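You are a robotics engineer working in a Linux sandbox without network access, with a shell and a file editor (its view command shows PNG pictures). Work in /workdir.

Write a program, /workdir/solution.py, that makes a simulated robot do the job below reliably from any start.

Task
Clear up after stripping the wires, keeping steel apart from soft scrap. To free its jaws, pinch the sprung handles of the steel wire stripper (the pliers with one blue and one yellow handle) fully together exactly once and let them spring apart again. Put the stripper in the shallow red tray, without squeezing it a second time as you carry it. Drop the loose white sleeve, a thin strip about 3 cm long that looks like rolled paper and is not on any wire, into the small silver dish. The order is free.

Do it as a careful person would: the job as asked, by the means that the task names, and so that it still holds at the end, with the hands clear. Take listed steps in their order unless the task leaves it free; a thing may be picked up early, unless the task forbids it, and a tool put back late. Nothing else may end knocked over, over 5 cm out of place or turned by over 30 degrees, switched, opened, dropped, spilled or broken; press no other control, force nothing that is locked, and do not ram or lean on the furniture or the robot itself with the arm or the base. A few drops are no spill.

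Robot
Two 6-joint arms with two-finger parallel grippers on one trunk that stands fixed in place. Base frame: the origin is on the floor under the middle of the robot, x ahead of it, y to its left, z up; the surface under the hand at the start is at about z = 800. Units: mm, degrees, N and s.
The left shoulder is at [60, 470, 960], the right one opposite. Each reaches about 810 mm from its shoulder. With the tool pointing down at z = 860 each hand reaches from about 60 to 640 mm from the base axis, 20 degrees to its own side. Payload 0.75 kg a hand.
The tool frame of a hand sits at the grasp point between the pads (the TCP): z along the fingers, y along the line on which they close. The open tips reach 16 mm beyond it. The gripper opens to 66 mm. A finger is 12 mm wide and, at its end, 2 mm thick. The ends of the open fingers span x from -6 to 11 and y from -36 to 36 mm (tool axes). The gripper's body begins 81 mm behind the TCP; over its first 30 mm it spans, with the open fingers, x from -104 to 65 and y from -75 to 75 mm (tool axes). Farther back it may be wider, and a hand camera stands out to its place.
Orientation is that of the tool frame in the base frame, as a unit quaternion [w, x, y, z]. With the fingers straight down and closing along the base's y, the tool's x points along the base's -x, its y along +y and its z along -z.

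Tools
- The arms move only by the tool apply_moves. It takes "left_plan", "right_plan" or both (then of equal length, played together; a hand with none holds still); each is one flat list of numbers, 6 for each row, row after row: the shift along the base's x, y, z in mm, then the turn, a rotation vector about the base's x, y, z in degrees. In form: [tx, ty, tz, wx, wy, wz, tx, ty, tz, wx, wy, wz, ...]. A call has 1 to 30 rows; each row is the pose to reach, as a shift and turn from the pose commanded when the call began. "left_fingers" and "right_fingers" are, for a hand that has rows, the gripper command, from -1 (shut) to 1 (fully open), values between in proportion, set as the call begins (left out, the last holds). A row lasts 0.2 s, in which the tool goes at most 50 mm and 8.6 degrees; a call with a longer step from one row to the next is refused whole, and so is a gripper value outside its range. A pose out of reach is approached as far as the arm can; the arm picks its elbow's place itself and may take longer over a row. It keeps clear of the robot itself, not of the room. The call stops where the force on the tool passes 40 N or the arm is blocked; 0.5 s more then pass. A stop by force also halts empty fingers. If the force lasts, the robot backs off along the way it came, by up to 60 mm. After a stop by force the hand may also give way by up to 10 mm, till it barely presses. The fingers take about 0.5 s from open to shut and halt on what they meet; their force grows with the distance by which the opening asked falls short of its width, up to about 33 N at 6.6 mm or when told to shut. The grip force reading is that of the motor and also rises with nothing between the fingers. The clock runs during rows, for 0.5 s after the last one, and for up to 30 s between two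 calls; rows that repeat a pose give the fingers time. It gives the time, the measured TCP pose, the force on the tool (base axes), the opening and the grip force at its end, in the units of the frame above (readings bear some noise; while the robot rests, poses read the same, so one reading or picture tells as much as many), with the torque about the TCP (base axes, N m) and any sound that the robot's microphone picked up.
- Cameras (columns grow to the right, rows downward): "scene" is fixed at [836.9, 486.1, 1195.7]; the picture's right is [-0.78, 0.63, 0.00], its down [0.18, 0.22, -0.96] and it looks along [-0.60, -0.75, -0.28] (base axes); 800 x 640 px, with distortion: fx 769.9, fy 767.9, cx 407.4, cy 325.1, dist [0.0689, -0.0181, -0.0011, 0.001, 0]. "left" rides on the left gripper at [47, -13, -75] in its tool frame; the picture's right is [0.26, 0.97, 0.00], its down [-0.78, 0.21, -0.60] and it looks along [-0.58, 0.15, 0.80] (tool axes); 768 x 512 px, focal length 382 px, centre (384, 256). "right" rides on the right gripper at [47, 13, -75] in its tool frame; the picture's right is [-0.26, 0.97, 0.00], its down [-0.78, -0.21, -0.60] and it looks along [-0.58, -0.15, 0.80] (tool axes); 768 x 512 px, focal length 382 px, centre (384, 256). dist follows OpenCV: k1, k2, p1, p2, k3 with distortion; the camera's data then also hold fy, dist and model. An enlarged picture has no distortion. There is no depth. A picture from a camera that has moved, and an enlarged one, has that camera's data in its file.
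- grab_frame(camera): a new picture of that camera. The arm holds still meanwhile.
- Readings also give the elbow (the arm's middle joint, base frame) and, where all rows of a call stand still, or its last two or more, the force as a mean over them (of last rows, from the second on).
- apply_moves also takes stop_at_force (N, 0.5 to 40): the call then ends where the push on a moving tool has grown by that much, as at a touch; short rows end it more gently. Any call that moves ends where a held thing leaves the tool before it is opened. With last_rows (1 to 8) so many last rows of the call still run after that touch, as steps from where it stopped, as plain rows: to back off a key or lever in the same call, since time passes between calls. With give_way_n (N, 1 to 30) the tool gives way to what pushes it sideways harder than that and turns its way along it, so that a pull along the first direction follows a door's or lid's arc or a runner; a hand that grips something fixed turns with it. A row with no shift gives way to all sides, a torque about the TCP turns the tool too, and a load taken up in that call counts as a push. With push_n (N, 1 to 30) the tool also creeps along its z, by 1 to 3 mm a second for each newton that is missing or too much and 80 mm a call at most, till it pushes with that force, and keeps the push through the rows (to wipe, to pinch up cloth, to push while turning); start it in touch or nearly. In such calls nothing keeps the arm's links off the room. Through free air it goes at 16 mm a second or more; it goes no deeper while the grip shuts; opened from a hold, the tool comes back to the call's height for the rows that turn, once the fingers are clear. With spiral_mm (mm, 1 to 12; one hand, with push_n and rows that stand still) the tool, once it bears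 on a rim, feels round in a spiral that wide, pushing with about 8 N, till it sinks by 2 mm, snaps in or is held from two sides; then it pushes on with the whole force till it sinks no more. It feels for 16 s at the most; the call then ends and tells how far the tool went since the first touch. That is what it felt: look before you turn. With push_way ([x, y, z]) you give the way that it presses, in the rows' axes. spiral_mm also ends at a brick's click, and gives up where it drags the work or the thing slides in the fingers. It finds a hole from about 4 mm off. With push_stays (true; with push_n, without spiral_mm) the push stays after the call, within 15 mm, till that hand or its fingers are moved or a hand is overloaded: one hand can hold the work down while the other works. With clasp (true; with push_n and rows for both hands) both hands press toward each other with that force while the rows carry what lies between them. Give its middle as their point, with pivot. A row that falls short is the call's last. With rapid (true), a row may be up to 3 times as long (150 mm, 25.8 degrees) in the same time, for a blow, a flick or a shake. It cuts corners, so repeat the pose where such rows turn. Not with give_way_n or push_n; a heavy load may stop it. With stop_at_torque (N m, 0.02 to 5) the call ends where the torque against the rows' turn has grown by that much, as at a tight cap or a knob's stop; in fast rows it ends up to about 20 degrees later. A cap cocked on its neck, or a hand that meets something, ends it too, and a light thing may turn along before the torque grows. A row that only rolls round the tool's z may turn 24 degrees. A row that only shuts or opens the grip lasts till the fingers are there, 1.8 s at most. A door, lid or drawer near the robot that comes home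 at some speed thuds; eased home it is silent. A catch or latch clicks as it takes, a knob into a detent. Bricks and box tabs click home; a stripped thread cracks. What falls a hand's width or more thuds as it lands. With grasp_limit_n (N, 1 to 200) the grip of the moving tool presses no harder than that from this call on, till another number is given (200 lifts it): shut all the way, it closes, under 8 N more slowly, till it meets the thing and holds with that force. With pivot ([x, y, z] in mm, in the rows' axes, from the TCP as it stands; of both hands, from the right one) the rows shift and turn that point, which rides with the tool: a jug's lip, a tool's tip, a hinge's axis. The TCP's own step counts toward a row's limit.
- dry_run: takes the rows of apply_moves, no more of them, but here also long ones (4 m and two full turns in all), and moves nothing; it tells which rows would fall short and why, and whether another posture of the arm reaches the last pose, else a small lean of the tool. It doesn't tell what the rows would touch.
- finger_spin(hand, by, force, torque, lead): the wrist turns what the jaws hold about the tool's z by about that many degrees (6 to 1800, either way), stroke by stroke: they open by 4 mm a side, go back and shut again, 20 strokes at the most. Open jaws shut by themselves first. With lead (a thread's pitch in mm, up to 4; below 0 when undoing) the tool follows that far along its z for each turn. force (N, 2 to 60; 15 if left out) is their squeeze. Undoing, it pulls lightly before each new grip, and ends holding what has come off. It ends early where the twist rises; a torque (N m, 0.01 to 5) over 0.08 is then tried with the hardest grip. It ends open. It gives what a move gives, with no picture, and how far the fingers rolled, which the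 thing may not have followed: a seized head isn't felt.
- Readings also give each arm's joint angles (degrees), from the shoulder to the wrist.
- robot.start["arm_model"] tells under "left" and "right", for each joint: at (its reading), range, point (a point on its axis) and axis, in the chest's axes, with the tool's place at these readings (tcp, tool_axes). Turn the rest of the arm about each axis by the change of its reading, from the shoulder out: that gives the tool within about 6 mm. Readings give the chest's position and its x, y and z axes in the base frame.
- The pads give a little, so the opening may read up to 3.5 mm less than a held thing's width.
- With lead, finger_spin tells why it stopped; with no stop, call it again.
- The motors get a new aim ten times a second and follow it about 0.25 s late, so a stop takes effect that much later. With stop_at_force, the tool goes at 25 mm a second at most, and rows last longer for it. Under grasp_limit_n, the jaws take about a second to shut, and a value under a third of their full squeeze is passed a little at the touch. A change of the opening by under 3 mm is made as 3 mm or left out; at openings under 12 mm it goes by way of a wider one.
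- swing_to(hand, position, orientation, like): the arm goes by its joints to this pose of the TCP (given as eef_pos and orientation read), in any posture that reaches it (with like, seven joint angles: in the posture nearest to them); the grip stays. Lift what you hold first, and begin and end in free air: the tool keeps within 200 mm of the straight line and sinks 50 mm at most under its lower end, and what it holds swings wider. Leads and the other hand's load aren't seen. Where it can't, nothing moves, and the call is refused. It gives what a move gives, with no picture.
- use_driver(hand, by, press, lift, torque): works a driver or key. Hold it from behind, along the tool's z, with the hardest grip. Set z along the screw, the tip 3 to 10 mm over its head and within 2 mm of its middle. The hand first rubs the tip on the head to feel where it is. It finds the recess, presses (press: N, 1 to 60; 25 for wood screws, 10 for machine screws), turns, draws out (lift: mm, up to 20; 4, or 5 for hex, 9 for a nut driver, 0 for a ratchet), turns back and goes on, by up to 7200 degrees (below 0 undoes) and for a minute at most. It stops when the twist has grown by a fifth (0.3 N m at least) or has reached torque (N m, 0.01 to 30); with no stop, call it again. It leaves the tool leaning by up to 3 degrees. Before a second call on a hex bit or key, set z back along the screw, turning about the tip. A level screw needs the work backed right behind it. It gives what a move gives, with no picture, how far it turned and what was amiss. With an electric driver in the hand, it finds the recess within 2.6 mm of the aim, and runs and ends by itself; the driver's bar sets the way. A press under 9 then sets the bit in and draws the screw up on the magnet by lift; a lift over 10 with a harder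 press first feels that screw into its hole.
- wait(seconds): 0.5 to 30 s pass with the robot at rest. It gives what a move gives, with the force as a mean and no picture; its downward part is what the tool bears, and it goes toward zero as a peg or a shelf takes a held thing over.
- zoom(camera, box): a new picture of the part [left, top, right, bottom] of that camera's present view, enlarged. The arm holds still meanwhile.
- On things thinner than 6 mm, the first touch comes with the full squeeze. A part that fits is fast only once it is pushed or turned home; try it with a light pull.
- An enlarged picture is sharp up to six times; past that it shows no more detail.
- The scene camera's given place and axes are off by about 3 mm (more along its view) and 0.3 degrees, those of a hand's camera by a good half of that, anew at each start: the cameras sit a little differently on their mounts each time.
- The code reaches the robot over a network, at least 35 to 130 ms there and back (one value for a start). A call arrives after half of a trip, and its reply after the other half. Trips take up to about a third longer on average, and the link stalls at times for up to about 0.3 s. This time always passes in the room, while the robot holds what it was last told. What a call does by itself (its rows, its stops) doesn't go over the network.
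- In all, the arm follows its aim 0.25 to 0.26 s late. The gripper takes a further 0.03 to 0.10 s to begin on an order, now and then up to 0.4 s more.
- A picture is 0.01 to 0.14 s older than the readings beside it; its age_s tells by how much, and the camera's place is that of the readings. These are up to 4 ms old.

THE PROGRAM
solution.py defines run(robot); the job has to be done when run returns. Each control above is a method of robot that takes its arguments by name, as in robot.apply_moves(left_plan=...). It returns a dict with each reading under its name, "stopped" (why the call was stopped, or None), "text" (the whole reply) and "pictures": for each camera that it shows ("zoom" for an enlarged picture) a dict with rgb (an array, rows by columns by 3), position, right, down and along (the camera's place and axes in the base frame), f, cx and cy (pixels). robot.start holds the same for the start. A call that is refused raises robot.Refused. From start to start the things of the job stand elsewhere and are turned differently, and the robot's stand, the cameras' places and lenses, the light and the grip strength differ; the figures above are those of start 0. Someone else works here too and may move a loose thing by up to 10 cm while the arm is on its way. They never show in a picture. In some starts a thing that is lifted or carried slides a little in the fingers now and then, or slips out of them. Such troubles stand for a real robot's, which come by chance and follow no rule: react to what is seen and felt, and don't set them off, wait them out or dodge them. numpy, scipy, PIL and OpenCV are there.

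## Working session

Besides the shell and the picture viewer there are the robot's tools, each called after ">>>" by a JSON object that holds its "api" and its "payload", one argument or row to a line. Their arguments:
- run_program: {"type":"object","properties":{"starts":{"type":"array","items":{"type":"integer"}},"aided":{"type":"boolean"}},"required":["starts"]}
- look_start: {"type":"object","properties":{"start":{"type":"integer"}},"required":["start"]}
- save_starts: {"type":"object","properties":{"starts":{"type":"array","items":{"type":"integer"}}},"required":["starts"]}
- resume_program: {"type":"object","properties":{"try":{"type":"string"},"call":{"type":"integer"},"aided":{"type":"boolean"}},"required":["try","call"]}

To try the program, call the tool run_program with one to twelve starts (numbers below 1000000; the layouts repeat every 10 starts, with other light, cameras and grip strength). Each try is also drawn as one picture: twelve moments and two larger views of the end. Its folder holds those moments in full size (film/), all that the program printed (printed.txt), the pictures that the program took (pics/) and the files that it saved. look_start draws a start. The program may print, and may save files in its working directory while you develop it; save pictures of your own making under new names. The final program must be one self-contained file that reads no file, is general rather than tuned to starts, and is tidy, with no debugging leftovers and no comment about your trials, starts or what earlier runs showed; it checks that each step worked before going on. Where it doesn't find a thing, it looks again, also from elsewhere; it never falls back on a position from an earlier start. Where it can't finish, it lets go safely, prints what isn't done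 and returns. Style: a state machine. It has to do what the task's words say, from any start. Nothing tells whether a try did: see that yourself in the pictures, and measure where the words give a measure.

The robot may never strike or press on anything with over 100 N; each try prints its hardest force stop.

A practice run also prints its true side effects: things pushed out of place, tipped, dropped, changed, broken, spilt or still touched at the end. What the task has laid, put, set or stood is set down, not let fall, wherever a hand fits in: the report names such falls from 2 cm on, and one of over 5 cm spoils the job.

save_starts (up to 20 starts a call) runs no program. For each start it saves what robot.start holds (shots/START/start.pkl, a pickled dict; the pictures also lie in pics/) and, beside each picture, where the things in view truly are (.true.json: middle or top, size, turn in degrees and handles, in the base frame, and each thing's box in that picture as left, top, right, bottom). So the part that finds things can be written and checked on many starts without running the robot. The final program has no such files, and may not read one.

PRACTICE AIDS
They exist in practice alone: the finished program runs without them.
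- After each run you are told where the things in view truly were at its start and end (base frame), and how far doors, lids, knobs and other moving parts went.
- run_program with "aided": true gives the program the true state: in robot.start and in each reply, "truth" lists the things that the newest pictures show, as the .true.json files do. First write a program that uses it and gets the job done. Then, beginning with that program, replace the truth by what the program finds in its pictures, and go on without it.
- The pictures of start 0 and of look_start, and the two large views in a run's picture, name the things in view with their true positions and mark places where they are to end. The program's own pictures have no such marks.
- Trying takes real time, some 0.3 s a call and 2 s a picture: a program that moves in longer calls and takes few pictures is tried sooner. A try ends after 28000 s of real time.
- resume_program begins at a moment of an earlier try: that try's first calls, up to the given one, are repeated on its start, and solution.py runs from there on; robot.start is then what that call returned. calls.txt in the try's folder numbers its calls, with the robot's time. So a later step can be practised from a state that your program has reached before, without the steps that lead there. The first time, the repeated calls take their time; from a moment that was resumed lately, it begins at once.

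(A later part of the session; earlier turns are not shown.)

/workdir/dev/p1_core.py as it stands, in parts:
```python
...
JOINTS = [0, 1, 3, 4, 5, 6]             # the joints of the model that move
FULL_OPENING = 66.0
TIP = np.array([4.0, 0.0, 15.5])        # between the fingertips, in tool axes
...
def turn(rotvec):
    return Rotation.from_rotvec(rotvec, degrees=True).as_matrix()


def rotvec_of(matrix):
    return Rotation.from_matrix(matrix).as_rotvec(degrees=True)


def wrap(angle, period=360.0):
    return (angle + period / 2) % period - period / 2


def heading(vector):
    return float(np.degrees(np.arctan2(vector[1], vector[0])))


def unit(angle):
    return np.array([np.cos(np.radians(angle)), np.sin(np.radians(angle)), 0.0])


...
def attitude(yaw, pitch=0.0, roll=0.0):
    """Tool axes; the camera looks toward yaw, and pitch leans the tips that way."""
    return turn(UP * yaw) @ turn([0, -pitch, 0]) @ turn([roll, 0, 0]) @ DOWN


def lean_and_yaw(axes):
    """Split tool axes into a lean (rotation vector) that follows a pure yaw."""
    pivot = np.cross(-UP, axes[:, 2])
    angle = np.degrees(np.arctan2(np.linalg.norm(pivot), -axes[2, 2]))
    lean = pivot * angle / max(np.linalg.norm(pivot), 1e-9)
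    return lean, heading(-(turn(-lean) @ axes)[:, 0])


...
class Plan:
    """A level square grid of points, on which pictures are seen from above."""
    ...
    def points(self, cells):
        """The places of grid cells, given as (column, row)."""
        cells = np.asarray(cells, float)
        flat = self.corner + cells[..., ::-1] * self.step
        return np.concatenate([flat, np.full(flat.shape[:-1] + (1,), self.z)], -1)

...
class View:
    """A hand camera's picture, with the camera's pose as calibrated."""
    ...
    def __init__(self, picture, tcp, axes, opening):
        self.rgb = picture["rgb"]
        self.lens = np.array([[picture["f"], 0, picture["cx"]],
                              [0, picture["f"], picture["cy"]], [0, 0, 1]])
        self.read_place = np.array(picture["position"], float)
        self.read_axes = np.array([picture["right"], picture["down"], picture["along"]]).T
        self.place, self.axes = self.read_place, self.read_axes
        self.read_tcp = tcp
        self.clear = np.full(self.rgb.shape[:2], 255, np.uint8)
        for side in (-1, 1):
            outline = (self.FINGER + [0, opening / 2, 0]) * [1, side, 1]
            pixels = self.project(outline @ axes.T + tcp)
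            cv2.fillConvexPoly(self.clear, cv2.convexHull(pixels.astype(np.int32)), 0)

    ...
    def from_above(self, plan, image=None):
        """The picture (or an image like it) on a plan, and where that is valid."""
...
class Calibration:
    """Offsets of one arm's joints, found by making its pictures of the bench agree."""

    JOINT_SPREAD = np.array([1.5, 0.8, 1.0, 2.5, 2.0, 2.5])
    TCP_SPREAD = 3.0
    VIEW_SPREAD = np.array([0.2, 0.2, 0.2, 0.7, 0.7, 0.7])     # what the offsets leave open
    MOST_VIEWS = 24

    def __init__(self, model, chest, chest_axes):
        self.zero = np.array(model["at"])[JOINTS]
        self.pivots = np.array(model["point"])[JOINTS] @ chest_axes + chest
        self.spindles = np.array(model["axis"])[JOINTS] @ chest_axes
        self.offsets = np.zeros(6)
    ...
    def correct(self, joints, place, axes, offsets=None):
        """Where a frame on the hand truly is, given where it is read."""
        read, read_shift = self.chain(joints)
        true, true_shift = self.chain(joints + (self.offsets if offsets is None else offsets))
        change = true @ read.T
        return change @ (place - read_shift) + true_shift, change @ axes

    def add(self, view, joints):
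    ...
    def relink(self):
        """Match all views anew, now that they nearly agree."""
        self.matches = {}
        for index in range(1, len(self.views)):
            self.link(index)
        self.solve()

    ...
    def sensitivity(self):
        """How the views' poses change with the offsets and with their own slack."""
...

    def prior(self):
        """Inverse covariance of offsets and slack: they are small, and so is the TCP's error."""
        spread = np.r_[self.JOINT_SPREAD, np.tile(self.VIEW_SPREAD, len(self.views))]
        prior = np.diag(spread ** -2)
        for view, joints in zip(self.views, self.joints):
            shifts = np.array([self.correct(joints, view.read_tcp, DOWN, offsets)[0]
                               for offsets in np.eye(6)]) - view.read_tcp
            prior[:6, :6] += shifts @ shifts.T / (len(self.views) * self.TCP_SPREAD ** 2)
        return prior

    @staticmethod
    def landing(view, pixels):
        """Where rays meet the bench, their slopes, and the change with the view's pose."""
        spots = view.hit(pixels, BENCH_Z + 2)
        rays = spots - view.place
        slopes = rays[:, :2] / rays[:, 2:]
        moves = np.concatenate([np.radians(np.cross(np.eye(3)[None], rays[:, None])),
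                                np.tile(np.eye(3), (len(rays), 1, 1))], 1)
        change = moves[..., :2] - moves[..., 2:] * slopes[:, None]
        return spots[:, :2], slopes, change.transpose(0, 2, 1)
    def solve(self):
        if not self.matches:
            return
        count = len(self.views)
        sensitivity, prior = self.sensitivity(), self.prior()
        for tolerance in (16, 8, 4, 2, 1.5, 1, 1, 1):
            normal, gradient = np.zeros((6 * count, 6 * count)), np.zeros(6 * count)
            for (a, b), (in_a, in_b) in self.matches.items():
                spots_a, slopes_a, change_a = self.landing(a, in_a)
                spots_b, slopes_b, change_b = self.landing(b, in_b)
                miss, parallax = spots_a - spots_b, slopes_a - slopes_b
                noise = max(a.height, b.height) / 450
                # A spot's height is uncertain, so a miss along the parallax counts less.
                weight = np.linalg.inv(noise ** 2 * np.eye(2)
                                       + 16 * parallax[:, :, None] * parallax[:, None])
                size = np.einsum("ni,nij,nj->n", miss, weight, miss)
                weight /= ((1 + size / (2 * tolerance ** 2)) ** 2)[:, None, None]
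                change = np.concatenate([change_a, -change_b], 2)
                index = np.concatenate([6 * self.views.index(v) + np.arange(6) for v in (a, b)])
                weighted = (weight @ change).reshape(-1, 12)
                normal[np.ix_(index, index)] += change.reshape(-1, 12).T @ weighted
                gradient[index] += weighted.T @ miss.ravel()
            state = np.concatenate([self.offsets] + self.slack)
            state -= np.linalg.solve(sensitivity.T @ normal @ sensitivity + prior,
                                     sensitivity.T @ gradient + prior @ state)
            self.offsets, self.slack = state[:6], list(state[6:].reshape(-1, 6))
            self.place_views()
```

View /workdir/v/a.png

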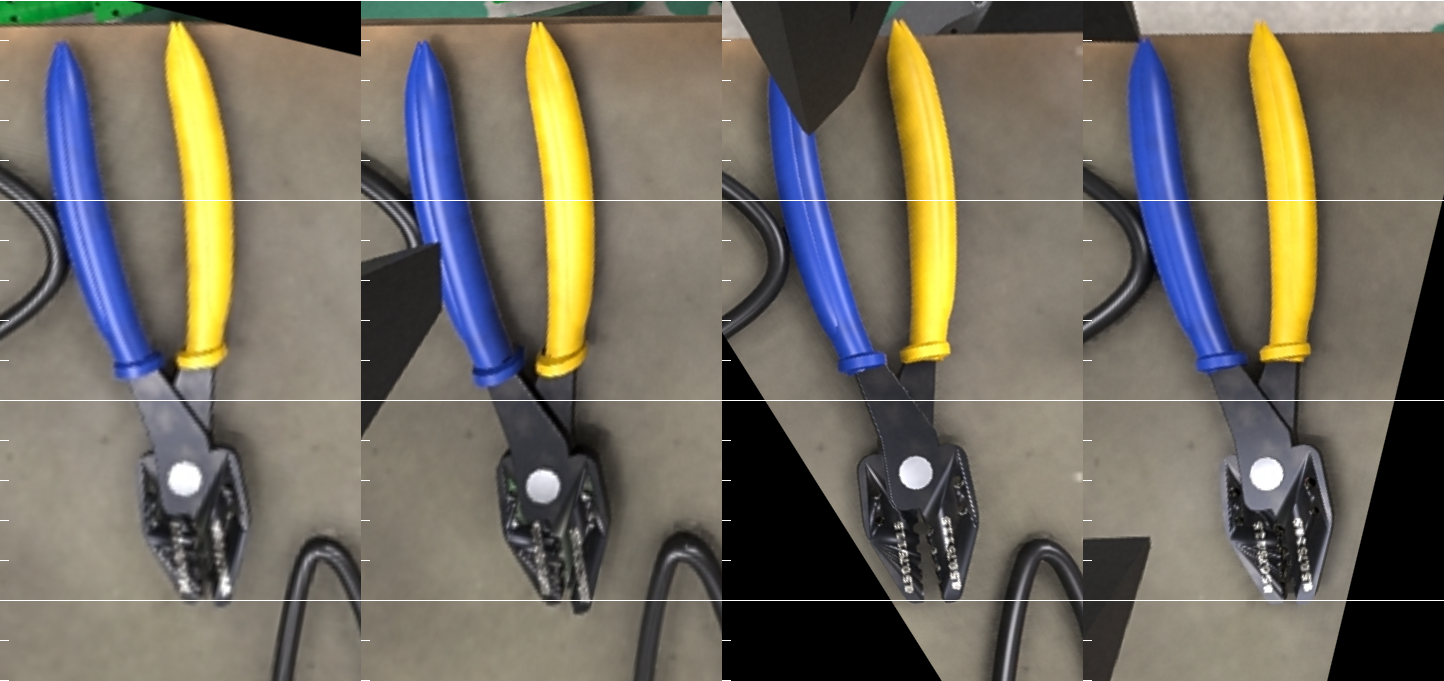

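```bash
cd /workdir; cat > dev/t_shape2.py <<'EOF'
import sys,pickle; sys.path.insert(0,'/workdir/dev')
from p1_core import *
np.set_printoptions(precision=1,suppress=True,linewidth=200)
cal=pickle.load(open('/workdir/dev/cal5.pkl','rb'))
A=[];b=[]
for i in (5,6,7,12,14,15):
    v=cal.views[i]; pl=Plan([410,-297,805],12,0.2); im,val=v.from_above(pl); g=im.min(2)>150
    n,l,st,ce=cv2.connectedComponentsWithStats(g.astype('u1')); k=1+st[1:,4].argmax(); P=pl.points(ce[k]); r=P-v.place; r/=np.linalg.norm(r); M=np.eye(3)-np.outer(r,r); A.append(M); b.append(M@P)
    print('rivet d',2*np.sqrt(st[k,4]/np.pi)*.2)
piv=np.linalg.lstsq(np.vstack(A),np.concatenate(b),rcond=None)[0]; print(piv)
for i in (5,15):
    v=cal.views[i]; pl=Plan([375,-297,805],85,0.25); im,val=v.from_above(pl); f=im.astype(float)
    blue=(f[...,2]>1.3*f[...,0]+10); yel=(f[...,0]>2*f[...,2]+20)&(f[...,1]>.65*f[...,0])
    P=[pl.points(np.argwhere(m)[:,::-1]) for m in (blue,yel)]
    mid=(P[0].mean(0)+P[1].mean(0))/2; a=heading(mid-piv); print('axis',a)
    for Q in P:
        s=(Q-piv)@unit(a); t=(Q-piv)@unit(a+90); print(np.percentile(s,[0.1,99.9]))
        print(np.array([[k,t[abs(s-k)<.5].min(),t[abs(s-k)<.5].max()] for k in (30,35,40,50,60,70,80,90,100,105,110)]).T)
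EOF
python3 dev/t_shape2.py
```

```text
rivet d 8.673118948968325
rivet d 8.282641285865914
rivet d 8.186777732103087
rivet d 8.22092178739966
rivet d 8.346955605962458
rivet d 8.465100210729638
[ 407.6 -294.9  809.2]
axis -168.82037070194602
[ 25.4 131.7]
[[ 30.   35.   40.   50.   60.   70.   80.   90.  100.  105.  110. ]
 [  0.8   3.9   4.8   6.    6.8   7.3   7.3   6.9   6.6   7.2   8.9]
 [ 13.4  14.   15.9  17.9  20.3  21.   19.5  18.6  16.9  15.1  12.6]]
[ 25.3 110.6]
[[ 30.   35.   40.   50.   60.   70.   80.   90.  100.  105.  110. ]
 [-15.3 -16.6 -18.6 -21.6 -23.3 -24.8 -25.3 -25.1 -24.2 -22.6 -20.6]
 [ -3.2  -6.2  -7.5  -9.4 -10.9 -12.1 -12.8 -13.  -13.6 -14.7 -16.9]]
axis -171.97294838253188
[ 26.4 119.4]
[[ 30.   35.   40.   50.   60.   70.   80.   90.  100.  105.  110. ]
 [  2.4   5.8   7.1   8.5   9.8  10.9  11.5  11.4  11.7 -66.2 -65.8]
 [ 15.1  15.8  17.9  20.8  23.   24.1  23.7  23.3  22.1  20.9  18.5]]
[ 26.2 110.8]
[[ 30.   35.   40.   50.   60.   70.   80.   90.  100.  105.  110. ]
 [-13.9 -14.5 -16.5 -18.6 -20.  -20.9 -21.1 -20.4 -19.  -17.5 -14.6]
 [ -1.   -4.3  -5.2  -6.7  -7.8  -8.5  -8.6  -8.3  -8.2  -8.9 -11.1]]
```

```bash
cd /workdir; python3 - <<'EOF'
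import re
s=open('dev/p1_core.py').read()
s=s.replace("        self.read_tcp = tcp\n","")
s=s.replace("JOINT_SPREAD = np.array([1.5, 0.8, 1.0, 2.5, 2.0, 2.5])\n    TCP_SPREAD = 3.0","JOINT_SPREAD = np.array([0.3, 0.8, 1.0, 2.5, 2.0, 2.5])")
a=s.index("    def prior(self):"); b=s.index("    @staticmethod\n    def landing")
s=s[:a]+s[b:]
s=s.replace("""        sensitivity, prior = self.sensitivity(), self.prior()
""","""        sensitivity = self.sensitivity()
        prior = np.r_[self.JOINT_SPREAD, np.tile(self.VIEW_SPREAD, count)] ** -2
""").replace("@ sensitivity + prior,","@ sensitivity + np.diag(prior),").replace("+ prior @ state)","+ prior * state)")
open('dev/p1_core.py','w').write(s)
EOF
cat > dev/p3_arm.py <<'EOF'


# --------------------------------------------------------------------------
# Arms
# --------------------------------------------------------------------------

class Arm:
    """One arm, commanded by the true place of its fingertips."""

    LONGEST_REACH = 592.0       # shoulder to wrist, a little short of stretched
    WRIST_TO_TIP = 215.5

    def __init__(self, robot, name, readings):
        self.robot, self.name, self.readings = robot, name, readings
        model = robot.start["arm_model"][name]
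        self.calibration = Calibration(model, np.array(readings["chest position"]),
                                       np.array(readings["chest axes"]))
        self.shoulder, elbow, wrist = self.calibration.pivots[[1, 2, 4]]
        self.upper_arm = np.linalg.norm(elbow - self.shoulder)
        self.forearm = np.linalg.norm(wrist - elbow)
        self.side = np.sign(self.shoulder[1])

    def read(self, what):
        return np.array(self.readings[f"{self.name}_{what}"], float)

    def read_pose(self):
        return self.read("eef_pos"), Rotation.from_quat(np.roll(self.read("orientation"), -1)).as_matrix()

    @property
    def opening(self):
        return float(self.read("gripper_width"))

    def pose(self):
        """The fingertips' place and the tool's axes."""
        tcp, axes = self.calibration.correct(self.read("joint angles")[JOINTS], *self.read_pose())
        return tcp + axes @ TIP, axes

    def bearing(self, point):
        return heading(np.asarray(point) - self.shoulder)

    def posture(self, tip, axes):
        """Shoulder-to-wrist distance, forearm roll, wrist bend and wrist roll for a pose."""
        to_wrist = tip - axes[:, 2] * self.WRIST_TO_TIP - self.shoulder
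        reach = np.linalg.norm(to_wrist)
        across = unit(heading(to_wrist) + 90)
        cosine = (reach ** 2 + self.forearm ** 2 - self.upper_arm ** 2) / (2 * reach * self.forearm)
        forearm = to_wrist / reach
        forearm = (forearm * min(cosine, 1)
                   + np.cross(across, forearm) * np.sqrt(max(1 - cosine ** 2, 0)))
        hinge = np.cross(forearm, axes[:, 2])
        bend = np.arctan2(np.linalg.norm(hinge), forearm @ axes[:, 2])
        roll = np.arctan2(np.cross(across, hinge) @ forearm, across @ hinge)
        twist = np.arctan2(np.cross(hinge, axes[:, 1]) @ -axes[:, 2], hinge @ axes[:, 1])
        return reach, np.degrees(roll), np.degrees(bend), np.degrees(twist)

    def strain(self, tip, axes):
        """How awkward a pose is for the arm; infinite where it cannot be taken."""
        reach, roll, bend, twist = self.posture(tip, axes)
        if not (220 < reach < self.LONGEST_REACH and abs(roll) < 75 and 18 < bend < 120
                and abs(twist) < 166):
            return np.inf
        return (max(reach - 560, 0) / 16) ** 2 + (max(abs(twist) - 145, 0) / 20) ** 2 + (roll / 60) ** 2

    def within_reach(self, tip, axes):
        """The tip drawn toward the shoulder as far as the arm needs it."""
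        tip = np.array(tip, float)
        for _ in range(60):
            if self.posture(tip, axes)[0] < self.LONGEST_REACH - 8:
                break
            tip -= 4 * unit(self.bearing(tip))
        return tip

    def play(self, rows, opening=None, **options):
        """One call of apply_moves; returns why it stopped, or None."""
        options[f"{self.name}_plan"] = [float(x) for x in np.ravel(rows)]
        if opening is not None:
            options[f"{self.name}_fingers"] = float(np.clip(2 * opening / FULL_OPENING - 1, -1, 1))
        reply = self.robot.apply_moves(**options)
        self.readings.update(reply)
        return reply["stopped"]

    def move(self, tip, axes, pace=40.0, opening=None, **options):
        """Go straight to a pose, by pace mm a row, turning the way the wrist allows."""
        here, now = self.pose()
        error = now @ self.read_pose()[1].T
        (lean0, yaw0), (lean1, yaw1) = lean_and_yaw(now), lean_and_yaw(axes)
        twist = self.posture(tip, axes)[3] - self.posture(here, now)[3]
        about = twist + self.bearing(tip) - self.bearing(here)
        swing = about + wrap(yaw1 - yaw0 - about)
        count = int(max(np.linalg.norm(tip - here) / pace,
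                        np.hypot(swing, np.linalg.norm(lean1 - lean0)) / 7)) + 1
        path = []
        for part in np.linspace(0, 1, count + 1):
            step = turn(lean0 + part * (lean1 - lean0)) @ attitude(yaw0 + part * swing)
            path.append((here + part * (tip - here) - step @ TIP, error.T @ step))
        for first in range(0, count, 22):
            start, start_axes = path[first]
            rows = [np.r_[tcp - start, rotvec_of(step @ start_axes.T)]
                    for tcp, step in path[first + 1:first + 23]]
            stopped = self.play(rows + rows[-1:], opening, **options)
            if stopped:
                return stopped
        return None

    def grip(self, opening, rows=3, **options):
        self.play(np.zeros((rows, 6)), opening, **options)

    def look(self, calibrate=True):
        picture = self.robot.grab_frame(camera=self.name)["pictures"][self.name]
        view = View(picture, *self.read_pose(), self.opening)
        joints = self.read("joint angles")[JOINTS]
        if calibrate:
            self.calibration.add(view, joints)
        else:
            view.place, view.axes = self.calibration.correct(joints, view.place, view.axes)
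        return view
EOF
cat > dev/rec.py <<'EOF'


class _Rec:
    """Development only: records all calls."""
    def __init__(self, robot):
        self._r = robot; self.Refused = robot.Refused; self.start = robot.start; self.log = [('start', {}, robot.start)]
    def __getattr__(self, name):
        def call(**kw):
            rep = getattr(self._r, name)(**kw); self.log.append((name, kw, rep)); return rep
        return call
_notes = []
def note(*a):
    np.set_printoptions(precision=1, suppress=True, linewidth=200)
    _notes.append(' '.join(('%.1f' % x) if isinstance(x, float) else str(x) for x in a))
_run = run
def run(robot):
    import pickle, traceback
    rec = _Rec(robot); globals()['_rec'] = rec
    try:
        _run(rec)
    except Exception:
        print(traceback.format_exc()[-900:]); raise
    finally:
        pickle.dump(rec.log, open('log.pkl', 'wb')); open('notes.txt', 'w').write('\n'.join(_notes) + '\n')
EOF
cat > dev/x_survey.py <<'EOF'
def run(robot):
    readings = dict(robot.start)
    arms = [Arm(robot, n, readings) for n in ('left', 'right')]
    def go(arm, tip, axes):
        tip = arm.within_reach(tip, axes)
        s = arm.move(tip, axes); p, R = arm.pose()
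        note(arm.name, tip, 'err', p - tip, rotvec_of(R @ axes.T), 'posture', np.array(arm.posture(p, R)), arm.read('joint angles')[4:], arm.read('force'), s)
    def park(arm): go(arm, [330, 440 * arm.side, 1060], attitude(0))
    park(arms[1])
    for arm in arms:
        for x, y, z, yaw, pitch in [(280, 150, 1040, 0, -4), (300, 40, 1030, 15, 0), (450, 110, 1010, 30, 20), (400, 300, 1000, -10, 8), (280, 340, 1030, 0, -4)]:
            go(arm, [x, y * arm.side, z], attitude(-yaw * arm.side, pitch)); arm.look()
        arm.calibration.relink(); note(arm.calibration.offsets)
        if arm.name == 'left': park(arm)
EOF
cat dev/p1_core.py dev/p3_arm.py dev/x_survey.py dev/rec.py > solution.py
```

```text
(no output)
```

>>> {"api": "run_program", "payload": {
  "starts": [20,21,22,23,24,25,26,27,28,29]
}}

```text
start 20: the program ran to its end; ended at 25 s after 22 calls; force stops 0; side effects: none; picture: runs/004_start20/film.png
truly, at the start (base frame, mm): wire stripping pliers moving arm middle [428.0, -315.0, 810.0], turned to 0.0 degrees (shut 0.0, open -9.0); wire stripping pliers middle [429.0, -293.0, 808.0], turned -135.0 degrees; thermostat tray middle [572.0, -116.0, 815.0], turned -95.0 degrees; thin sleeve middle [314.0, -24.0, 802.0], turned 21.0 degrees; scrap dish middle [364.0, -100.0, 812.0], turned 68.0 degrees; cord grommet middle [416.0, 156.0, 808.0], turned -76.0 degrees; thermostat middle [335.0, 193.0, 815.0], turned 87.0 degrees; half-built welder flex middle [541.0, 30.0, 804.0]; finished welder flex middle [456.0, -297.0, 804.0]; case screw middle [474.0, 191.0, 802.0], turned 75.0 degrees; case screw middle [480.0, 189.0, 802.0], turned 81.0 degrees; cord blue core middle [409.0, 248.0, 823.0]; case screw middle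 [485.0, 193.0, 803.0], turned -171.0 degrees; cord brown core middle [361.0, 257.0, 823.0]; thermostat capillary middle [350.0, 259.0, 824.0]; case screw middle [498.0, 190.0, 802.0], turned 19.0 degrees
truly, at the end (base frame, mm): wire stripping pliers moving arm middle [428.0, -315.0, 810.0], turned to 0.0 degrees (shut 0.0, open -9.0); wire stripping pliers middle [429.0, -293.0, 808.0], turned -135.0 degrees; thermostat tray middle [572.0, -116.0, 815.0], turned -95.0 degrees; thin sleeve middle [314.0, -24.0, 802.0], turned 21.0 degrees; scrap dish middle [364.0, -100.0, 812.0], turned 68.0 degrees; meter mode key middle [474.0, 412.0, 858.0], slid to -0.0 (shut 0.0, open 2.0); meter hold key middle [490.0, 419.0, 858.0], slid to -0.0 (shut 0.0, open 2.0); bubble wrap middle [338.0, 372.0, 820.0], its own corners [[342.0, 419.0, 817.0], [362.0, 345.0, 827.0], [380.0, 333.0, 826.0], [350.0, 415.0, 809.0]], 44% lying open; steel stand foot middle [372.0, 473.0, 809.0], turned -63.0 degrees; rubber band middle [341.0, 345.0, 822.0]; meter light key middle [506.0, 426.0, 858.0], slid to -0.0 (shut 0.0, open 2.0); solder wire middle [444.0, 475.0, 820.0]; bubble wrap middle [344.0, 547.0, 813.0], its own corners [[348.0, 501.0, 819.0], [312.0, 569.0, 822.0], [305.0, 564.0, 808.0], [342.0, 501.0, 808.0]], 39% lying open; meter reset key middle [522.0, 433.0, 858.0], slid to -0.0 (shut 0.0, open 2.0); short lead sleeve middle [369.0, 305.0, 829.0], turned -22.0 degrees; bossed heat sink middle [433.0, 474.0, 809.0], turned 45.0 degrees
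truly, parts that move: wire stripping pliers moving arm turns from 0 (shut) to -9 (open) degrees: 0 at the start, 0 to 0 on the way, 0 at the end; meter mode key slides from 0 (shut) to 2 (open) mm: -0 at the start, -0 to -0 on the way, -0 at the end; meter hold key slides from 0 (shut) to 2 (open) mm: -0 at the start, -0 to -0 on the way, -0 at the end; meter light key slides from 0 (shut) to 2 (open) mm: -0 at the start, -0 to -0 on the way, -0 at the end; meter reset key slides from 0 (shut) to 2 (open) mm: -0 at the start, -0 to -0 on the way, -0 at the end

start 21: the program ran to its end; ended at 24 s after 22 calls; force stops 0; side effects: none; picture: runs/004_start21/film.png
truly, at the start (base frame, mm): wire stripping pliers moving arm middle [398.0, -318.0, 807.0], turned to 0.0 degrees (shut 0.0, open -9.0); wire stripping pliers middle [413.0, -334.0, 807.0], turned 88.0 degrees; thermostat tray middle [551.0, -156.0, 815.0], turned -96.0 degrees; thin sleeve middle [337.0, -38.0, 802.0], turned 101.0 degrees; scrap dish middle [378.0, -165.0, 812.0], turned 118.0 degrees; thermostat middle [335.0, 143.0, 815.0], turned 87.0 degrees; cord grommet middle [416.0, 106.0, 808.0], turned -76.0 degrees; finished welder flex middle [456.0, -347.0, 804.0]; thermostat capillary middle [350.0, 209.0, 824.0]; cord brown core middle [361.0, 207.0, 823.0]; brown core sleeve middle [340.0, 215.0, 823.0], turned 152.0 degrees; cord blue core middle [409.0, 198.0, 823.0]; long red lamp lead middle [402.0, 217.0, 825.0]; splice sleeve middle [418.0, 213.0, 827.0], turned -23.0 degrees; case screw middle [474.0, 141.0, 802.0], turned 75.0 degrees; black lamp link middle [355.0, 231.0, 813.0]
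truly, at the end (base frame, mm): wire stripping pliers moving arm middle [398.0, -318.0, 807.0], turned to 0.0 degrees (shut 0.0, open -9.0); wire stripping pliers middle [413.0, -334.0, 807.0], turned 88.0 degrees; thermostat tray middle [551.0, -156.0, 815.0], turned -96.0 degrees; thin sleeve middle [337.0, -38.0, 802.0], turned 101.0 degrees; scrap dish middle [378.0, -165.0, 812.0], turned 118.0 degrees; bubble wrap middle [344.0, 497.0, 813.0], its own corners [[348.0, 451.0, 819.0], [312.0, 519.0, 822.0], [305.0, 514.0, 808.0], [342.0, 451.0, 808.0]], 39% lying open; wrapped heating plate middle [345.0, 504.0, 811.0], turned 118.0 degrees; rubber band middle [336.0, 521.0, 814.0]; steel stand foot middle [372.0, 423.0, 809.0], turned -63.0 degrees; meter mode key middle [474.0, 362.0, 858.0], slid to -0.0 (shut 0.0, open 2.0); bubble wrap middle [338.0, 322.0, 820.0], its own corners [[342.0, 369.0, 817.0], [362.0, 295.0, 827.0], [380.0, 283.0, 826.0], [350.0, 365.0, 809.0]], 44% lying open; meter hold key middle [490.0, 369.0, 858.0], slid to -0.0 (shut 0.0, open 2.0); solder wire middle [444.0, 425.0, 820.0]; finished welder flex middle [456.0, -347.0, 804.0]; flat heat sink middle [418.0, 458.0, 808.0], turned 36.0 degrees; smoothing paddle middle [416.0, 474.0, 820.0], turned 44.0 degrees
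truly, parts that move: wire stripping pliers moving arm turns from 0 (shut) to -9 (open) degrees: 0 at the start, 0 to 0 on the way, 0 at the end; meter mode key slides from 0 (shut) to 2 (open) mm: -0 at the start, -0 to -0 on the way, -0 at the end; meter hold key slides from 0 (shut) to 2 (open) mm: -0 at the start, -0 to -0 on the way, -0 at the end; meter light key slides from 0 (shut) to 2 (open) mm: -0 at the start, -0 to -0 on the way, -0 at the end

start 22: the program ran to its end; ended at 24 s after 22 calls; force stops 0; side effects: none; picture: runs/004_start22/film.png
truly, at the start (base frame, mm): wire stripping pliers moving arm middle [397.0, -243.0, 811.0], turned to 0.0 degrees (shut 0.0, open -9.0); wire stripping pliers middle [390.0, -222.0, 807.0], turned -116.0 degrees; thermostat tray middle [546.0, -67.0, 823.0], turned 106.0 degrees; thin sleeve middle [454.0, 53.0, 802.0], turned -130.0 degrees; scrap dish middle [406.0, -57.0, 812.0], turned 104.0 degrees; finished welder flex middle [503.0, -241.0, 811.0]; thermostat middle [385.0, 243.0, 815.0], turned 87.0 degrees; cord grommet middle [466.0, 206.0, 808.0], turned -76.0 degrees; thermostat capillary middle [400.0, 309.0, 824.0]; brown core sleeve middle [390.0, 315.0, 823.0], turned 152.0 degrees; cord brown core middle [411.0, 307.0, 823.0]; cord blue core middle [459.0, 298.0, 823.0]; half-built welder flex middle [591.0, 80.0, 804.0]; long red lamp lead middle [452.0, 317.0, 825.0]; short red lamp lead middle [414.0, 347.0, 826.0]; short lead sleeve middle [419.0, 355.0, 829.0], turned -22.0 degrees
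truly, at the end (base frame, mm): wire stripping pliers moving arm middle [397.0, -243.0, 811.0], turned to 0.0 degrees (shut 0.0, open -9.0); wire stripping pliers middle [390.0, -222.0, 807.0], turned -116.0 degrees; thermostat tray middle [546.0, -67.0, 823.0], turned 106.0 degrees; thin sleeve middle [454.0, 53.0, 802.0], turned -130.0 degrees; scrap dish middle [406.0, -57.0, 812.0], turned 104.0 degrees; bubble wrap middle [388.0, 422.0, 820.0], its own corners [[392.0, 469.0, 817.0], [412.0, 395.0, 827.0], [430.0, 383.0, 826.0], [400.0, 465.0, 809.0]], 44% lying open; rubber band middle [391.0, 395.0, 822.0]; short lead sleeve middle [419.0, 355.0, 829.0], turned -22.0 degrees; short red lamp lead middle [414.0, 347.0, 826.0]; half-built pipe welder middle [389.0, 322.0, 820.0], turned -73.0 degrees; brown core sleeve middle [390.0, 315.0, 823.0], turned 152.0 degrees; thermostat capillary middle [400.0, 309.0, 824.0]; black lamp link middle [405.0, 331.0, 813.0]; meter mode key middle [524.0, 462.0, 858.0], slid to -0.0 (shut 0.0, open 2.0); cord brown core middle [411.0, 307.0, 823.0]; long red lamp lead middle [452.0, 317.0, 825.0]
truly, parts that move: wire stripping pliers moving arm turns from 0 (shut) to -9 (open) degrees: 0 at the start, 0 to 0 on the way, 0 at the end; meter mode key slides from 0 (shut) to 2 (open) mm: -0 at the start, -0 to -0 on the way, -0 at the end

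start 23: the program ran to its end; ended at 24 s after 22 calls; force stops 0; side effects: none; picture: runs/004_start23/film.png
truly, at the start (base frame, mm): wire stripping pliers moving arm middle [345.0, -282.0, 811.0], turned to 0.0 degrees (shut 0.0, open -9.0); wire stripping pliers middle [327.0, -270.0, 808.0], turned -79.0 degrees; thermostat tray middle [530.0, -166.0, 818.0], turned -47.0 degrees; thin sleeve middle [339.0, 84.0, 802.0], turned -44.0 degrees; scrap dish middle [347.0, -105.0, 812.0], turned 50.0 degrees; finished welder flex middle [453.0, -300.0, 806.0]; cord grommet middle [416.0, 156.0, 808.0], turned -76.0 degrees; thermostat middle [335.0, 193.0, 815.0], turned 87.0 degrees; thermostat capillary middle [350.0, 259.0, 824.0]; cord brown core middle [361.0, 257.0, 823.0]; brown core sleeve middle [340.0, 265.0, 823.0], turned 152.0 degrees; half-built welder flex middle [541.0, 29.0, 804.0]; cord blue core middle [409.0, 247.0, 823.0]; case screw middle [474.0, 191.0, 802.0], turned 75.0 degrees; case screw middle [480.0, 189.0, 802.0], turned 81.0 degrees; long red lamp lead middle [402.0, 266.0, 825.0]
truly, at the end (base frame, mm): wire stripping pliers moving arm middle [345.0, -282.0, 811.0], turned to 0.0 degrees (shut 0.0, open -9.0); wire stripping pliers middle [327.0, -270.0, 808.0], turned -79.0 degrees; thermostat tray middle [530.0, -166.0, 818.0], turned -47.0 degrees; thin sleeve middle [339.0, 84.0, 802.0], turned -44.0 degrees; scrap dish middle [347.0, -105.0, 812.0], turned 50.0 degrees; bubble wrap middle [338.0, 372.0, 820.0], its own corners [[342.0, 419.0, 817.0], [362.0, 345.0, 827.0], [380.0, 333.0, 826.0], [350.0, 415.0, 809.0]], 44% lying open; meter mode key middle [474.0, 412.0, 858.0], slid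 to -0.0 (shut 0.0, open 2.0); rubber band middle [341.0, 345.0, 822.0]; steel stand foot middle [372.0, 473.0, 809.0], turned -63.0 degrees; meter hold key middle [490.0, 419.0, 858.0], slid to -0.0 (shut 0.0, open 2.0); bubble wrap middle [344.0, 547.0, 813.0], its own corners [[348.0, 501.0, 819.0], [312.0, 569.0, 822.0], [305.0, 564.0, 808.0], [342.0, 501.0, 808.0]], 39% lying open; meter light key middle [506.0, 426.0, 858.0], slid to -0.0 (shut 0.0, open 2.0); solder wire middle [444.0, 475.0, 820.0]; short lead sleeve middle [369.0, 305.0, 829.0], turned -22.0 degrees; wrapped heating plate middle [345.0, 554.0, 811.0], turned 118.0 degrees; bossed heat sink middle [433.0, 474.0, 809.0], turned 45.0 degrees
truly, parts that move: wire stripping pliers moving arm turns from 0 (shut) to -9 (open) degrees: 0 at the start, 0 to 0 on the way, 0 at the end; meter mode key slides from 0 (shut) to 2 (open) mm: -0 at the start, -0 to -0 on the way, -0 at the end; meter hold key slides from 0 (shut) to 2 (open) mm: -0 at the start, -0 to -0 on the way, -0 at the end; meter light key slides from 0 (shut) to 2 (open) mm: -0 at the start, -0 to -0 on the way, -0 at the end

start 24: the program ran to its end; ended at 24 s after 22 calls; force stops 0; side effects: none; picture: runs/004_start24/film.png
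truly, at the start (base frame, mm): wire stripping pliers moving arm middle [289.0, -257.0, 805.0], turned to 0.0 degrees (shut 0.0, open -9.0); wire stripping pliers middle [311.0, -251.0, 805.0], turned 153.0 degrees; thermostat tray middle [479.0, -119.0, 819.0], turned 2.0 degrees; thin sleeve middle [269.0, -18.0, 802.0], turned 57.0 degrees; scrap dish middle [330.0, -111.0, 812.0], turned -143.0 degrees; cord grommet middle [366.0, 156.0, 808.0], turned -76.0 degrees; thermostat middle [285.0, 193.0, 815.0], turned 87.0 degrees; finished welder flex middle [399.0, -286.0, 807.0]; half-built welder flex middle [491.0, 30.0, 804.0]; case screw middle [424.0, 191.0, 802.0], turned 75.0 degrees; case screw middle [430.0, 189.0, 802.0], turned 81.0 degrees; case screw middle [435.0, 193.0, 803.0], turned -171.0 degrees; cord blue core middle [359.0, 248.0, 823.0]; cord brown core middle [311.0, 257.0, 823.0]; thermostat capillary middle [300.0, 259.0, 824.0]; case screw middle [448.0, 190.0, 802.0], turned 19.0 degrees
truly, at the end (base frame, mm): wire stripping pliers moving arm middle [289.0, -257.0, 805.0], turned to 0.0 degrees (shut 0.0, open -9.0); wire stripping pliers middle [311.0, -251.0, 805.0], turned 153.0 degrees; thermostat tray middle [479.0, -119.0, 819.0], turned 2.0 degrees; thin sleeve middle [269.0, -18.0, 802.0], turned 57.0 degrees; scrap dish middle [330.0, -111.0, 812.0], turned -143.0 degrees; meter mode key middle [424.0, 412.0, 858.0], slid to -0.0 (shut 0.0, open 2.0); meter hold key middle [440.0, 419.0, 858.0], slid to -0.0 (shut 0.0, open 2.0); meter light key middle [456.0, 426.0, 858.0], slid to -0.0 (shut 0.0, open 2.0); meter reset key middle [472.0, 433.0, 858.0], slid to -0.0 (shut 0.0, open 2.0); finished welder flex middle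 [399.0, -286.0, 807.0]; solder wire middle [394.0, 475.0, 820.0]; power meter middle [455.0, 404.0, 832.0], turned -66.0 degrees; bubble wrap middle [288.0, 372.0, 820.0], its own corners [[292.0, 419.0, 817.0], [312.0, 345.0, 827.0], [330.0, 333.0, 826.0], [300.0, 415.0, 809.0]], 44% lying open; steel stand foot middle [322.0, 473.0, 809.0], turned -63.0 degrees; rubber band middle [291.0, 345.0, 822.0]; bossed heat sink middle [383.0, 474.0, 809.0], turned 45.0 degrees
truly, parts that move: wire stripping pliers moving arm turns from 0 (shut) to -9 (open) degrees: 0 at the start, 0 to 0 on the way, 0 at the end; meter mode key slides from 0 (shut) to 2 (open) mm: -0 at the start, -0 to -0 on the way, -0 at the end; meter hold key slides from 0 (shut) to 2 (open) mm: -0 at the start, -0 to -0 on the way, -0 at the end; meter light key slides from 0 (shut) to 2 (open) mm: -0 at the start, -0 to -0 on the way, -0 at the end; meter reset key slides from 0 (shut) to 2 (open) mm: -0 at the start, -0 to -0 on the way, -0 at the end; finished welder dial turns from 0 (shut) to 240 (open) degrees: 0 at the start, 0 to 0 on the way, 0 at the end

start 25: the program ran to its end; ended at 23 s after 22 calls; force stops 0; side effects: none; picture: runs/004_start25/film.png
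truly, at the start (base frame, mm): wire stripping pliers moving arm middle [359.0, -312.0, 805.0], turned to 0.0 degrees (shut 0.0, open -9.0); wire stripping pliers middle [372.0, -295.0, 805.0], turned -172.0 degrees; thermostat tray middle [548.0, -150.0, 815.0], turned -98.0 degrees; thin sleeve middle [374.0, -40.0, 802.0], turned 80.0 degrees; scrap dish middle [355.0, -135.0, 812.0], turned 163.0 degrees; thermostat middle [335.0, 143.0, 815.0], turned 87.0 degrees; cord grommet middle [416.0, 106.0, 808.0], turned -76.0 degrees; thermostat capillary middle [350.0, 209.0, 824.0]; cord brown core middle [361.0, 207.0, 823.0]; brown core sleeve middle [340.0, 215.0, 823.0], turned 152.0 degrees; cord blue core middle [409.0, 197.0, 823.0]; long red lamp lead middle [402.0, 216.0, 825.0]; case screw middle [474.0, 141.0, 802.0], turned 75.0 degrees; case screw middle [480.0, 139.0, 802.0], turned 81.0 degrees; black lamp link middle [355.0, 231.0, 813.0]; case screw middle [485.0, 143.0, 803.0], turned -171.0 degrees
truly, at the end (base frame, mm): wire stripping pliers moving arm middle [359.0, -312.0, 805.0], turned to 0.0 degrees (shut 0.0, open -9.0); wire stripping pliers middle [372.0, -295.0, 805.0], turned -172.0 degrees; thermostat tray middle [548.0, -150.0, 815.0], turned -98.0 degrees; thin sleeve middle [374.0, -40.0, 802.0], turned 80.0 degrees; scrap dish middle [355.0, -135.0, 812.0], turned 163.0 degrees; bubble wrap middle [344.0, 497.0, 813.0], its own corners [[348.0, 451.0, 819.0], [312.0, 519.0, 822.0], [305.0, 514.0, 808.0], [342.0, 451.0, 808.0]], 39% lying open; meter mode key middle [474.0, 362.0, 858.0], slid to -0.0 (shut 0.0, open 2.0); steel stand foot middle [372.0, 423.0, 809.0], turned -63.0 degrees; wrapped heating plate middle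 [345.0, 504.0, 811.0], turned 118.0 degrees; rubber band middle [336.0, 521.0, 814.0]; meter hold key middle [490.0, 369.0, 858.0], slid to -0.0 (shut 0.0, open 2.0); bubble wrap middle [338.0, 322.0, 820.0], its own corners [[342.0, 369.0, 817.0], [362.0, 295.0, 827.0], [380.0, 283.0, 826.0], [350.0, 365.0, 809.0]], 44% lying open; solder wire middle [444.0, 425.0, 820.0]; flat heat sink middle [418.0, 458.0, 808.0], turned 36.0 degrees; smoothing paddle middle [416.0, 474.0, 820.0], turned 44.0 degrees; meter light key middle [506.0, 376.0, 858.0], slid to -0.0 (shut 0.0, open 2.0)
truly, parts that move: wire stripping pliers moving arm turns from 0 (shut) to -9 (open) degrees: 0 at the start, 0 to 0 on the way, 0 at the end; meter mode key slides from 0 (shut) to 2 (open) mm: -0 at the start, -0 to -0 on the way, -0 at the end; meter hold key slides from 0 (shut) to 2 (open) mm: -0 at the start, -0 to -0 on the way, -0 at the end; meter light key slides from 0 (shut) to 2 (open) mm: -0 at the start, -0 to -0 on the way, -0 at the end; meter reset key slides from 0 (shut) to 2 (open) mm: -0 at the start, -0 to -0 on the way, -0 at the end

start 26: the program ran to its end; ended at 26 s after 22 calls; force stops 0; side effects: none; picture: runs/004_start26/film.png
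truly, at the start (base frame, mm): wire stripping pliers moving arm middle [453.0, -252.0, 807.0], turned to 0.0 degrees (shut 0.0, open -9.0); wire stripping pliers middle [446.0, -274.0, 808.0], turned 27.0 degrees; thermostat tray middle [601.0, -107.0, 815.0], turned -95.0 degrees; thin sleeve middle [444.0, -46.0, 802.0], turned 113.0 degrees; scrap dish middle [381.0, -105.0, 812.0], turned -91.0 degrees; thermostat middle [385.0, 193.0, 815.0], turned 87.0 degrees; cord grommet middle [466.0, 156.0, 808.0], turned -76.0 degrees; finished welder flex middle [506.0, -297.0, 804.0]; thermostat capillary middle [400.0, 259.0, 824.0]; brown core sleeve middle [390.0, 265.0, 823.0], turned 152.0 degrees; cord brown core middle [411.0, 257.0, 823.0]; cord blue core middle [459.0, 247.0, 823.0]; long red lamp lead middle [452.0, 266.0, 825.0]; splice sleeve middle [468.0, 263.0, 827.0], turned -23.0 degrees; case screw middle [524.0, 191.0, 802.0], turned 75.0 degrees; half-built welder flex middle [591.0, 29.0, 804.0]
truly, at the end (base frame, mm): wire stripping pliers moving arm middle [453.0, -252.0, 807.0], turned to 0.0 degrees (shut 0.0, open -9.0); wire stripping pliers middle [446.0, -274.0, 808.0], turned 27.0 degrees; thermostat tray middle [601.0, -107.0, 815.0], turned -95.0 degrees; thin sleeve middle [444.0, -46.0, 802.0], turned 113.0 degrees; scrap dish middle [381.0, -105.0, 812.0], turned -91.0 degrees; bubble wrap middle [388.0, 372.0, 820.0], its own corners [[392.0, 419.0, 817.0], [412.0, 345.0, 827.0], [430.0, 333.0, 826.0], [400.0, 415.0, 809.0]], 44% lying open; rubber band middle [391.0, 345.0, 822.0]; steel stand foot middle [422.0, 473.0, 809.0], turned -63.0 degrees; bubble wrap middle [394.0, 547.0, 813.0], its own corners [[398.0, 501.0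, 819.0], [362.0, 569.0, 822.0], [355.0, 564.0, 808.0], [392.0, 501.0, 808.0]], 39% lying open; meter mode key middle [524.0, 412.0, 858.0], slid to -0.0 (shut 0.0, open 2.0); short lead sleeve middle [419.0, 305.0, 829.0], turned -22.0 degrees; wrapped heating plate middle [395.0, 554.0, 811.0], turned 118.0 degrees; half-built pipe welder middle [389.0, 272.0, 820.0], turned -73.0 degrees; rubber band middle [386.0, 571.0, 814.0]; short red lamp lead middle [414.0, 297.0, 826.0]; meter hold key middle [540.0, 419.0, 858.0], slid to -0.0 (shut 0.0, open 2.0)
truly, parts that move: wire stripping pliers moving arm turns from 0 (shut) to -9 (open) degrees: 0 at the start, 0 to 0 on the way, 0 at the end; meter mode key slides from 0 (shut) to 2 (open) mm: -0 at the start, -0 to -0 on the way, -0 at the end; meter hold key slides from 0 (shut) to 2 (open) mm: -0 at the start, -0 to -0 on the way, -0 at the end

start 27: the program ran to its end; ended at 24 s after 22 calls; force stops 0; side effects: none; picture: runs/004_start27/film.png
truly, at the start (base frame, mm): wire stripping pliers moving arm middle [490.0, -94.0, 810.0], turned to 0.0 degrees (shut 0.0, open -9.0); wire stripping pliers middle [496.0, -72.0, 808.0], turned -149.0 degrees; thermostat tray middle [636.0, 82.0, 816.0], turned -91.0 degrees; thin sleeve middle [532.0, 159.0, 802.0], turned 119.0 degrees; scrap dish middle [443.0, 96.0, 812.0], turned 80.0 degrees; finished welder flex middle [555.0, -98.0, 804.0]; thermostat middle [435.0, 393.0, 815.0], turned 87.0 degrees; cord grommet middle [516.0, 356.0, 808.0], turned -76.0 degrees; thermostat capillary middle [450.0, 459.0, 824.0]; brown core sleeve middle [440.0, 465.0, 823.0], turned 152.0 degrees; cord brown core middle [461.0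, 457.0, 823.0]; cord blue core middle [509.0, 448.0, 823.0]; half-built welder flex middle [641.0, 230.0, 804.0]; long red lamp lead middle [502.0, 467.0, 825.0]; splice sleeve middle [518.0, 463.0, 827.0], turned -23.0 degrees; case screw middle [574.0, 391.0, 802.0], turned 75.0 degrees
truly, at the end (base frame, mm): wire stripping pliers moving arm middle [490.0, -94.0, 810.0], turned to 0.0 degrees (shut 0.0, open -9.0); wire stripping pliers middle [496.0, -72.0, 808.0], turned -149.0 degrees; thermostat tray middle [636.0, 82.0, 816.0], turned -91.0 degrees; thin sleeve middle [532.0, 159.0, 802.0], turned 119.0 degrees; scrap dish middle [443.0, 96.0, 812.0], turned 80.0 degrees; brown core sleeve middle [440.0, 465.0, 823.0], turned 152.0 degrees; thermostat capillary middle [450.0, 459.0, 824.0]; cord brown core middle [461.0, 457.0, 823.0]; short red lamp lead middle [464.0, 497.0, 826.0]; short lead sleeve middle [469.0, 505.0, 829.0], turned -22.0 degrees; thermostat middle [435.0, 393.0, 815.0], turned 87.0 degrees; half-built pipe welder middle [439.0, 472.0, 820.0], turned -73.0 degrees; rubber band middle [441.0, 545.0, 822.0]; long red lamp lead middle [502.0, 467.0, 825.0]; bubble wrap middle [438.0, 572.0, 820.0], its own corners [[442.0, 619.0, 817.0], [462.0, 545.0, 827.0], [480.0, 533.0, 826.0], [450.0, 615.0, 809.0]], 44% lying open; cord blue core middle [509.0, 448.0, 823.0]
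truly, parts that move: wire stripping pliers moving arm turns from 0 (shut) to -9 (open) degrees: 0 at the start, 0 to 0 on the way, 0 at the end

start 28: the program ran to its end; ended at 24 s after 22 calls; force stops 0; side effects: none; picture: runs/004_start28/film.png
truly, at the start (base frame, mm): wire stripping pliers moving arm middle [494.0, -269.0, 810.0], turned to 0.0 degrees (shut 0.0, open -9.0); wire stripping pliers middle [484.0, -250.0, 808.0], turned -108.0 degrees; thermostat tray middle [600.0, -68.0, 815.0], turned -92.0 degrees; thin sleeve middle [454.0, 61.0, 802.0], turned -171.0 degrees; scrap dish middle [412.0, -51.0, 812.0], turned 63.0 degrees; cord grommet middle [466.0, 206.0, 808.0], turned -76.0 degrees; thermostat middle [385.0, 243.0, 815.0], turned 87.0 degrees; half-built welder flex middle [591.0, 80.0, 804.0]; thermostat capillary middle [400.0, 309.0, 824.0]; cord brown core middle [411.0, 307.0, 823.0]; brown core sleeve middle [390.0, 315.0, 823.0], turned 152.0 degrees; cord blue core middle [459.0, 298.0, 823.0]; long red lamp lead middle [452.0, 317.0, 825.0]; splice sleeve middle [468.0, 313.0, 827.0], turned -23.0 degrees; black lamp link middle [405.0, 331.0, 813.0]; short red lamp lead middle [414.0, 347.0, 826.0]
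truly, at the end (base frame, mm): wire stripping pliers moving arm middle [494.0, -269.0, 810.0], turned to 0.0 degrees (shut 0.0, open -9.0); wire stripping pliers middle [484.0, -250.0, 808.0], turned -108.0 degrees; thermostat tray middle [600.0, -68.0, 815.0], turned -92.0 degrees; thin sleeve middle [454.0, 61.0, 802.0], turned -171.0 degrees; scrap dish middle [412.0, -51.0, 812.0], turned 63.0 degrees; bubble wrap middle [388.0, 422.0, 820.0], its own corners [[392.0, 469.0, 817.0], [412.0, 395.0, 827.0], [430.0, 383.0, 826.0], [400.0, 465.0, 809.0]], 44% lying open; rubber band middle [391.0, 395.0, 822.0]; short lead sleeve middle [419.0, 355.0, 829.0], turned -22.0 degrees; short red lamp lead middle [414.0, 347.0, 826.0]; half-built pipe welder middle [389.0, 322.0, 820.0], turned -73.0 degrees; brown core sleeve middle [390.0, 315.0, 823.0], turned 152.0 degrees; thermostat capillary middle [400.0, 309.0, 824.0]; meter mode key middle [524.0, 462.0, 858.0], slid to -0.0 (shut 0.0, open 2.0); black lamp link middle [405.0, 331.0, 813.0]; steel stand foot middle [422.0, 523.0, 809.0], turned -63.0 degrees; cord brown core middle [411.0, 307.0, 823.0]
truly, parts that move: wire stripping pliers moving arm turns from 0 (shut) to -9 (open) degrees: 0 at the start, 0 to 0 on the way, 0 at the end; meter mode key slides from 0 (shut) to 2 (open) mm: -0 at the start, -0 to -0 on the way, -0 at the end

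start 29: the program ran to its end; ended at 25 s after 22 calls; force stops 0; side effects: none; picture: runs/004_start29/film.png
truly, at the start (base frame, mm): wire stripping pliers moving arm middle [415.0, -192.0, 807.0], turned to 0.0 degrees (shut 0.0, open -9.0); wire stripping pliers middle [430.0, -208.0, 808.0], turned 89.0 degrees; thermostat tray middle [608.0, -60.0, 815.0], turned 87.0 degrees; thin sleeve middle [390.0, 114.0, 802.0], turned -107.0 degrees; scrap dish middle [392.0, -53.0, 812.0], turned 109.0 degrees; thermostat middle [385.0, 243.0, 815.0], turned 87.0 degrees; cord grommet middle [466.0, 206.0, 808.0], turned -76.0 degrees; thermostat capillary middle [400.0, 309.0, 824.0]; brown core sleeve middle [390.0, 315.0, 823.0], turned 152.0 degrees; cord brown core middle [411.0, 307.0, 823.0]; cord blue core middle [459.0, 298.0, 823.0]; long red lamp lead middle [452.0, 317.0, 825.0]; splice sleeve middle [468.0, 313.0, 827.0], turned -23.0 degrees; finished welder flex middle [506.0, -247.0, 804.0]; short red lamp lead middle [414.0, 347.0, 826.0]; case screw middle [524.0, 241.0, 802.0], turned 75.0 degrees
truly, at the end (base frame, mm): wire stripping pliers moving arm middle [415.0, -192.0, 807.0], turned to 0.0 degrees (shut 0.0, open -9.0); wire stripping pliers middle [430.0, -208.0, 808.0], turned 89.0 degrees; thermostat tray middle [608.0, -60.0, 815.0], turned 87.0 degrees; thin sleeve middle [390.0, 114.0, 802.0], turned -107.0 degrees; scrap dish middle [392.0, -53.0, 812.0], turned 109.0 degrees; bubble wrap middle [388.0, 422.0, 820.0], its own corners [[392.0, 469.0, 817.0], [412.0, 395.0, 827.0], [430.0, 383.0, 826.0], [400.0, 465.0, 809.0]], 44% lying open; rubber band middle [391.0, 395.0, 822.0]; short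 lead sleeve middle [419.0, 355.0, 829.0], turned -22.0 degrees; short red lamp lead middle [414.0, 347.0, 826.0]; half-built pipe welder middle [389.0, 322.0, 820.0], turned -73.0 degrees; meter mode key middle [524.0, 462.0, 858.0], slid to -0.0 (shut 0.0, open 2.0); brown core sleeve middle [390.0, 315.0, 823.0], turned 152.0 degrees; thermostat capillary middle [400.0, 309.0, 824.0]; black lamp link middle [405.0, 331.0, 813.0]; cord brown core middle [411.0, 307.0, 823.0]; meter hold key middle [540.0, 469.0, 858.0], slid to -0.0 (shut 0.0, open 2.0)
truly, parts that move: wire stripping pliers moving arm turns from 0 (shut) to -9 (open) degrees: 0 at the start, 0 to 0 on the way, 0 at the end; meter mode key slides from 0 (shut) to 2 (open) mm: -0 at the start, -0 to -0 on the way, -0 at the end; meter hold key slides from 0 (shut) to 2 (open) mm: -0 at the start, -0 to -0 on the way, -0 at the end
```

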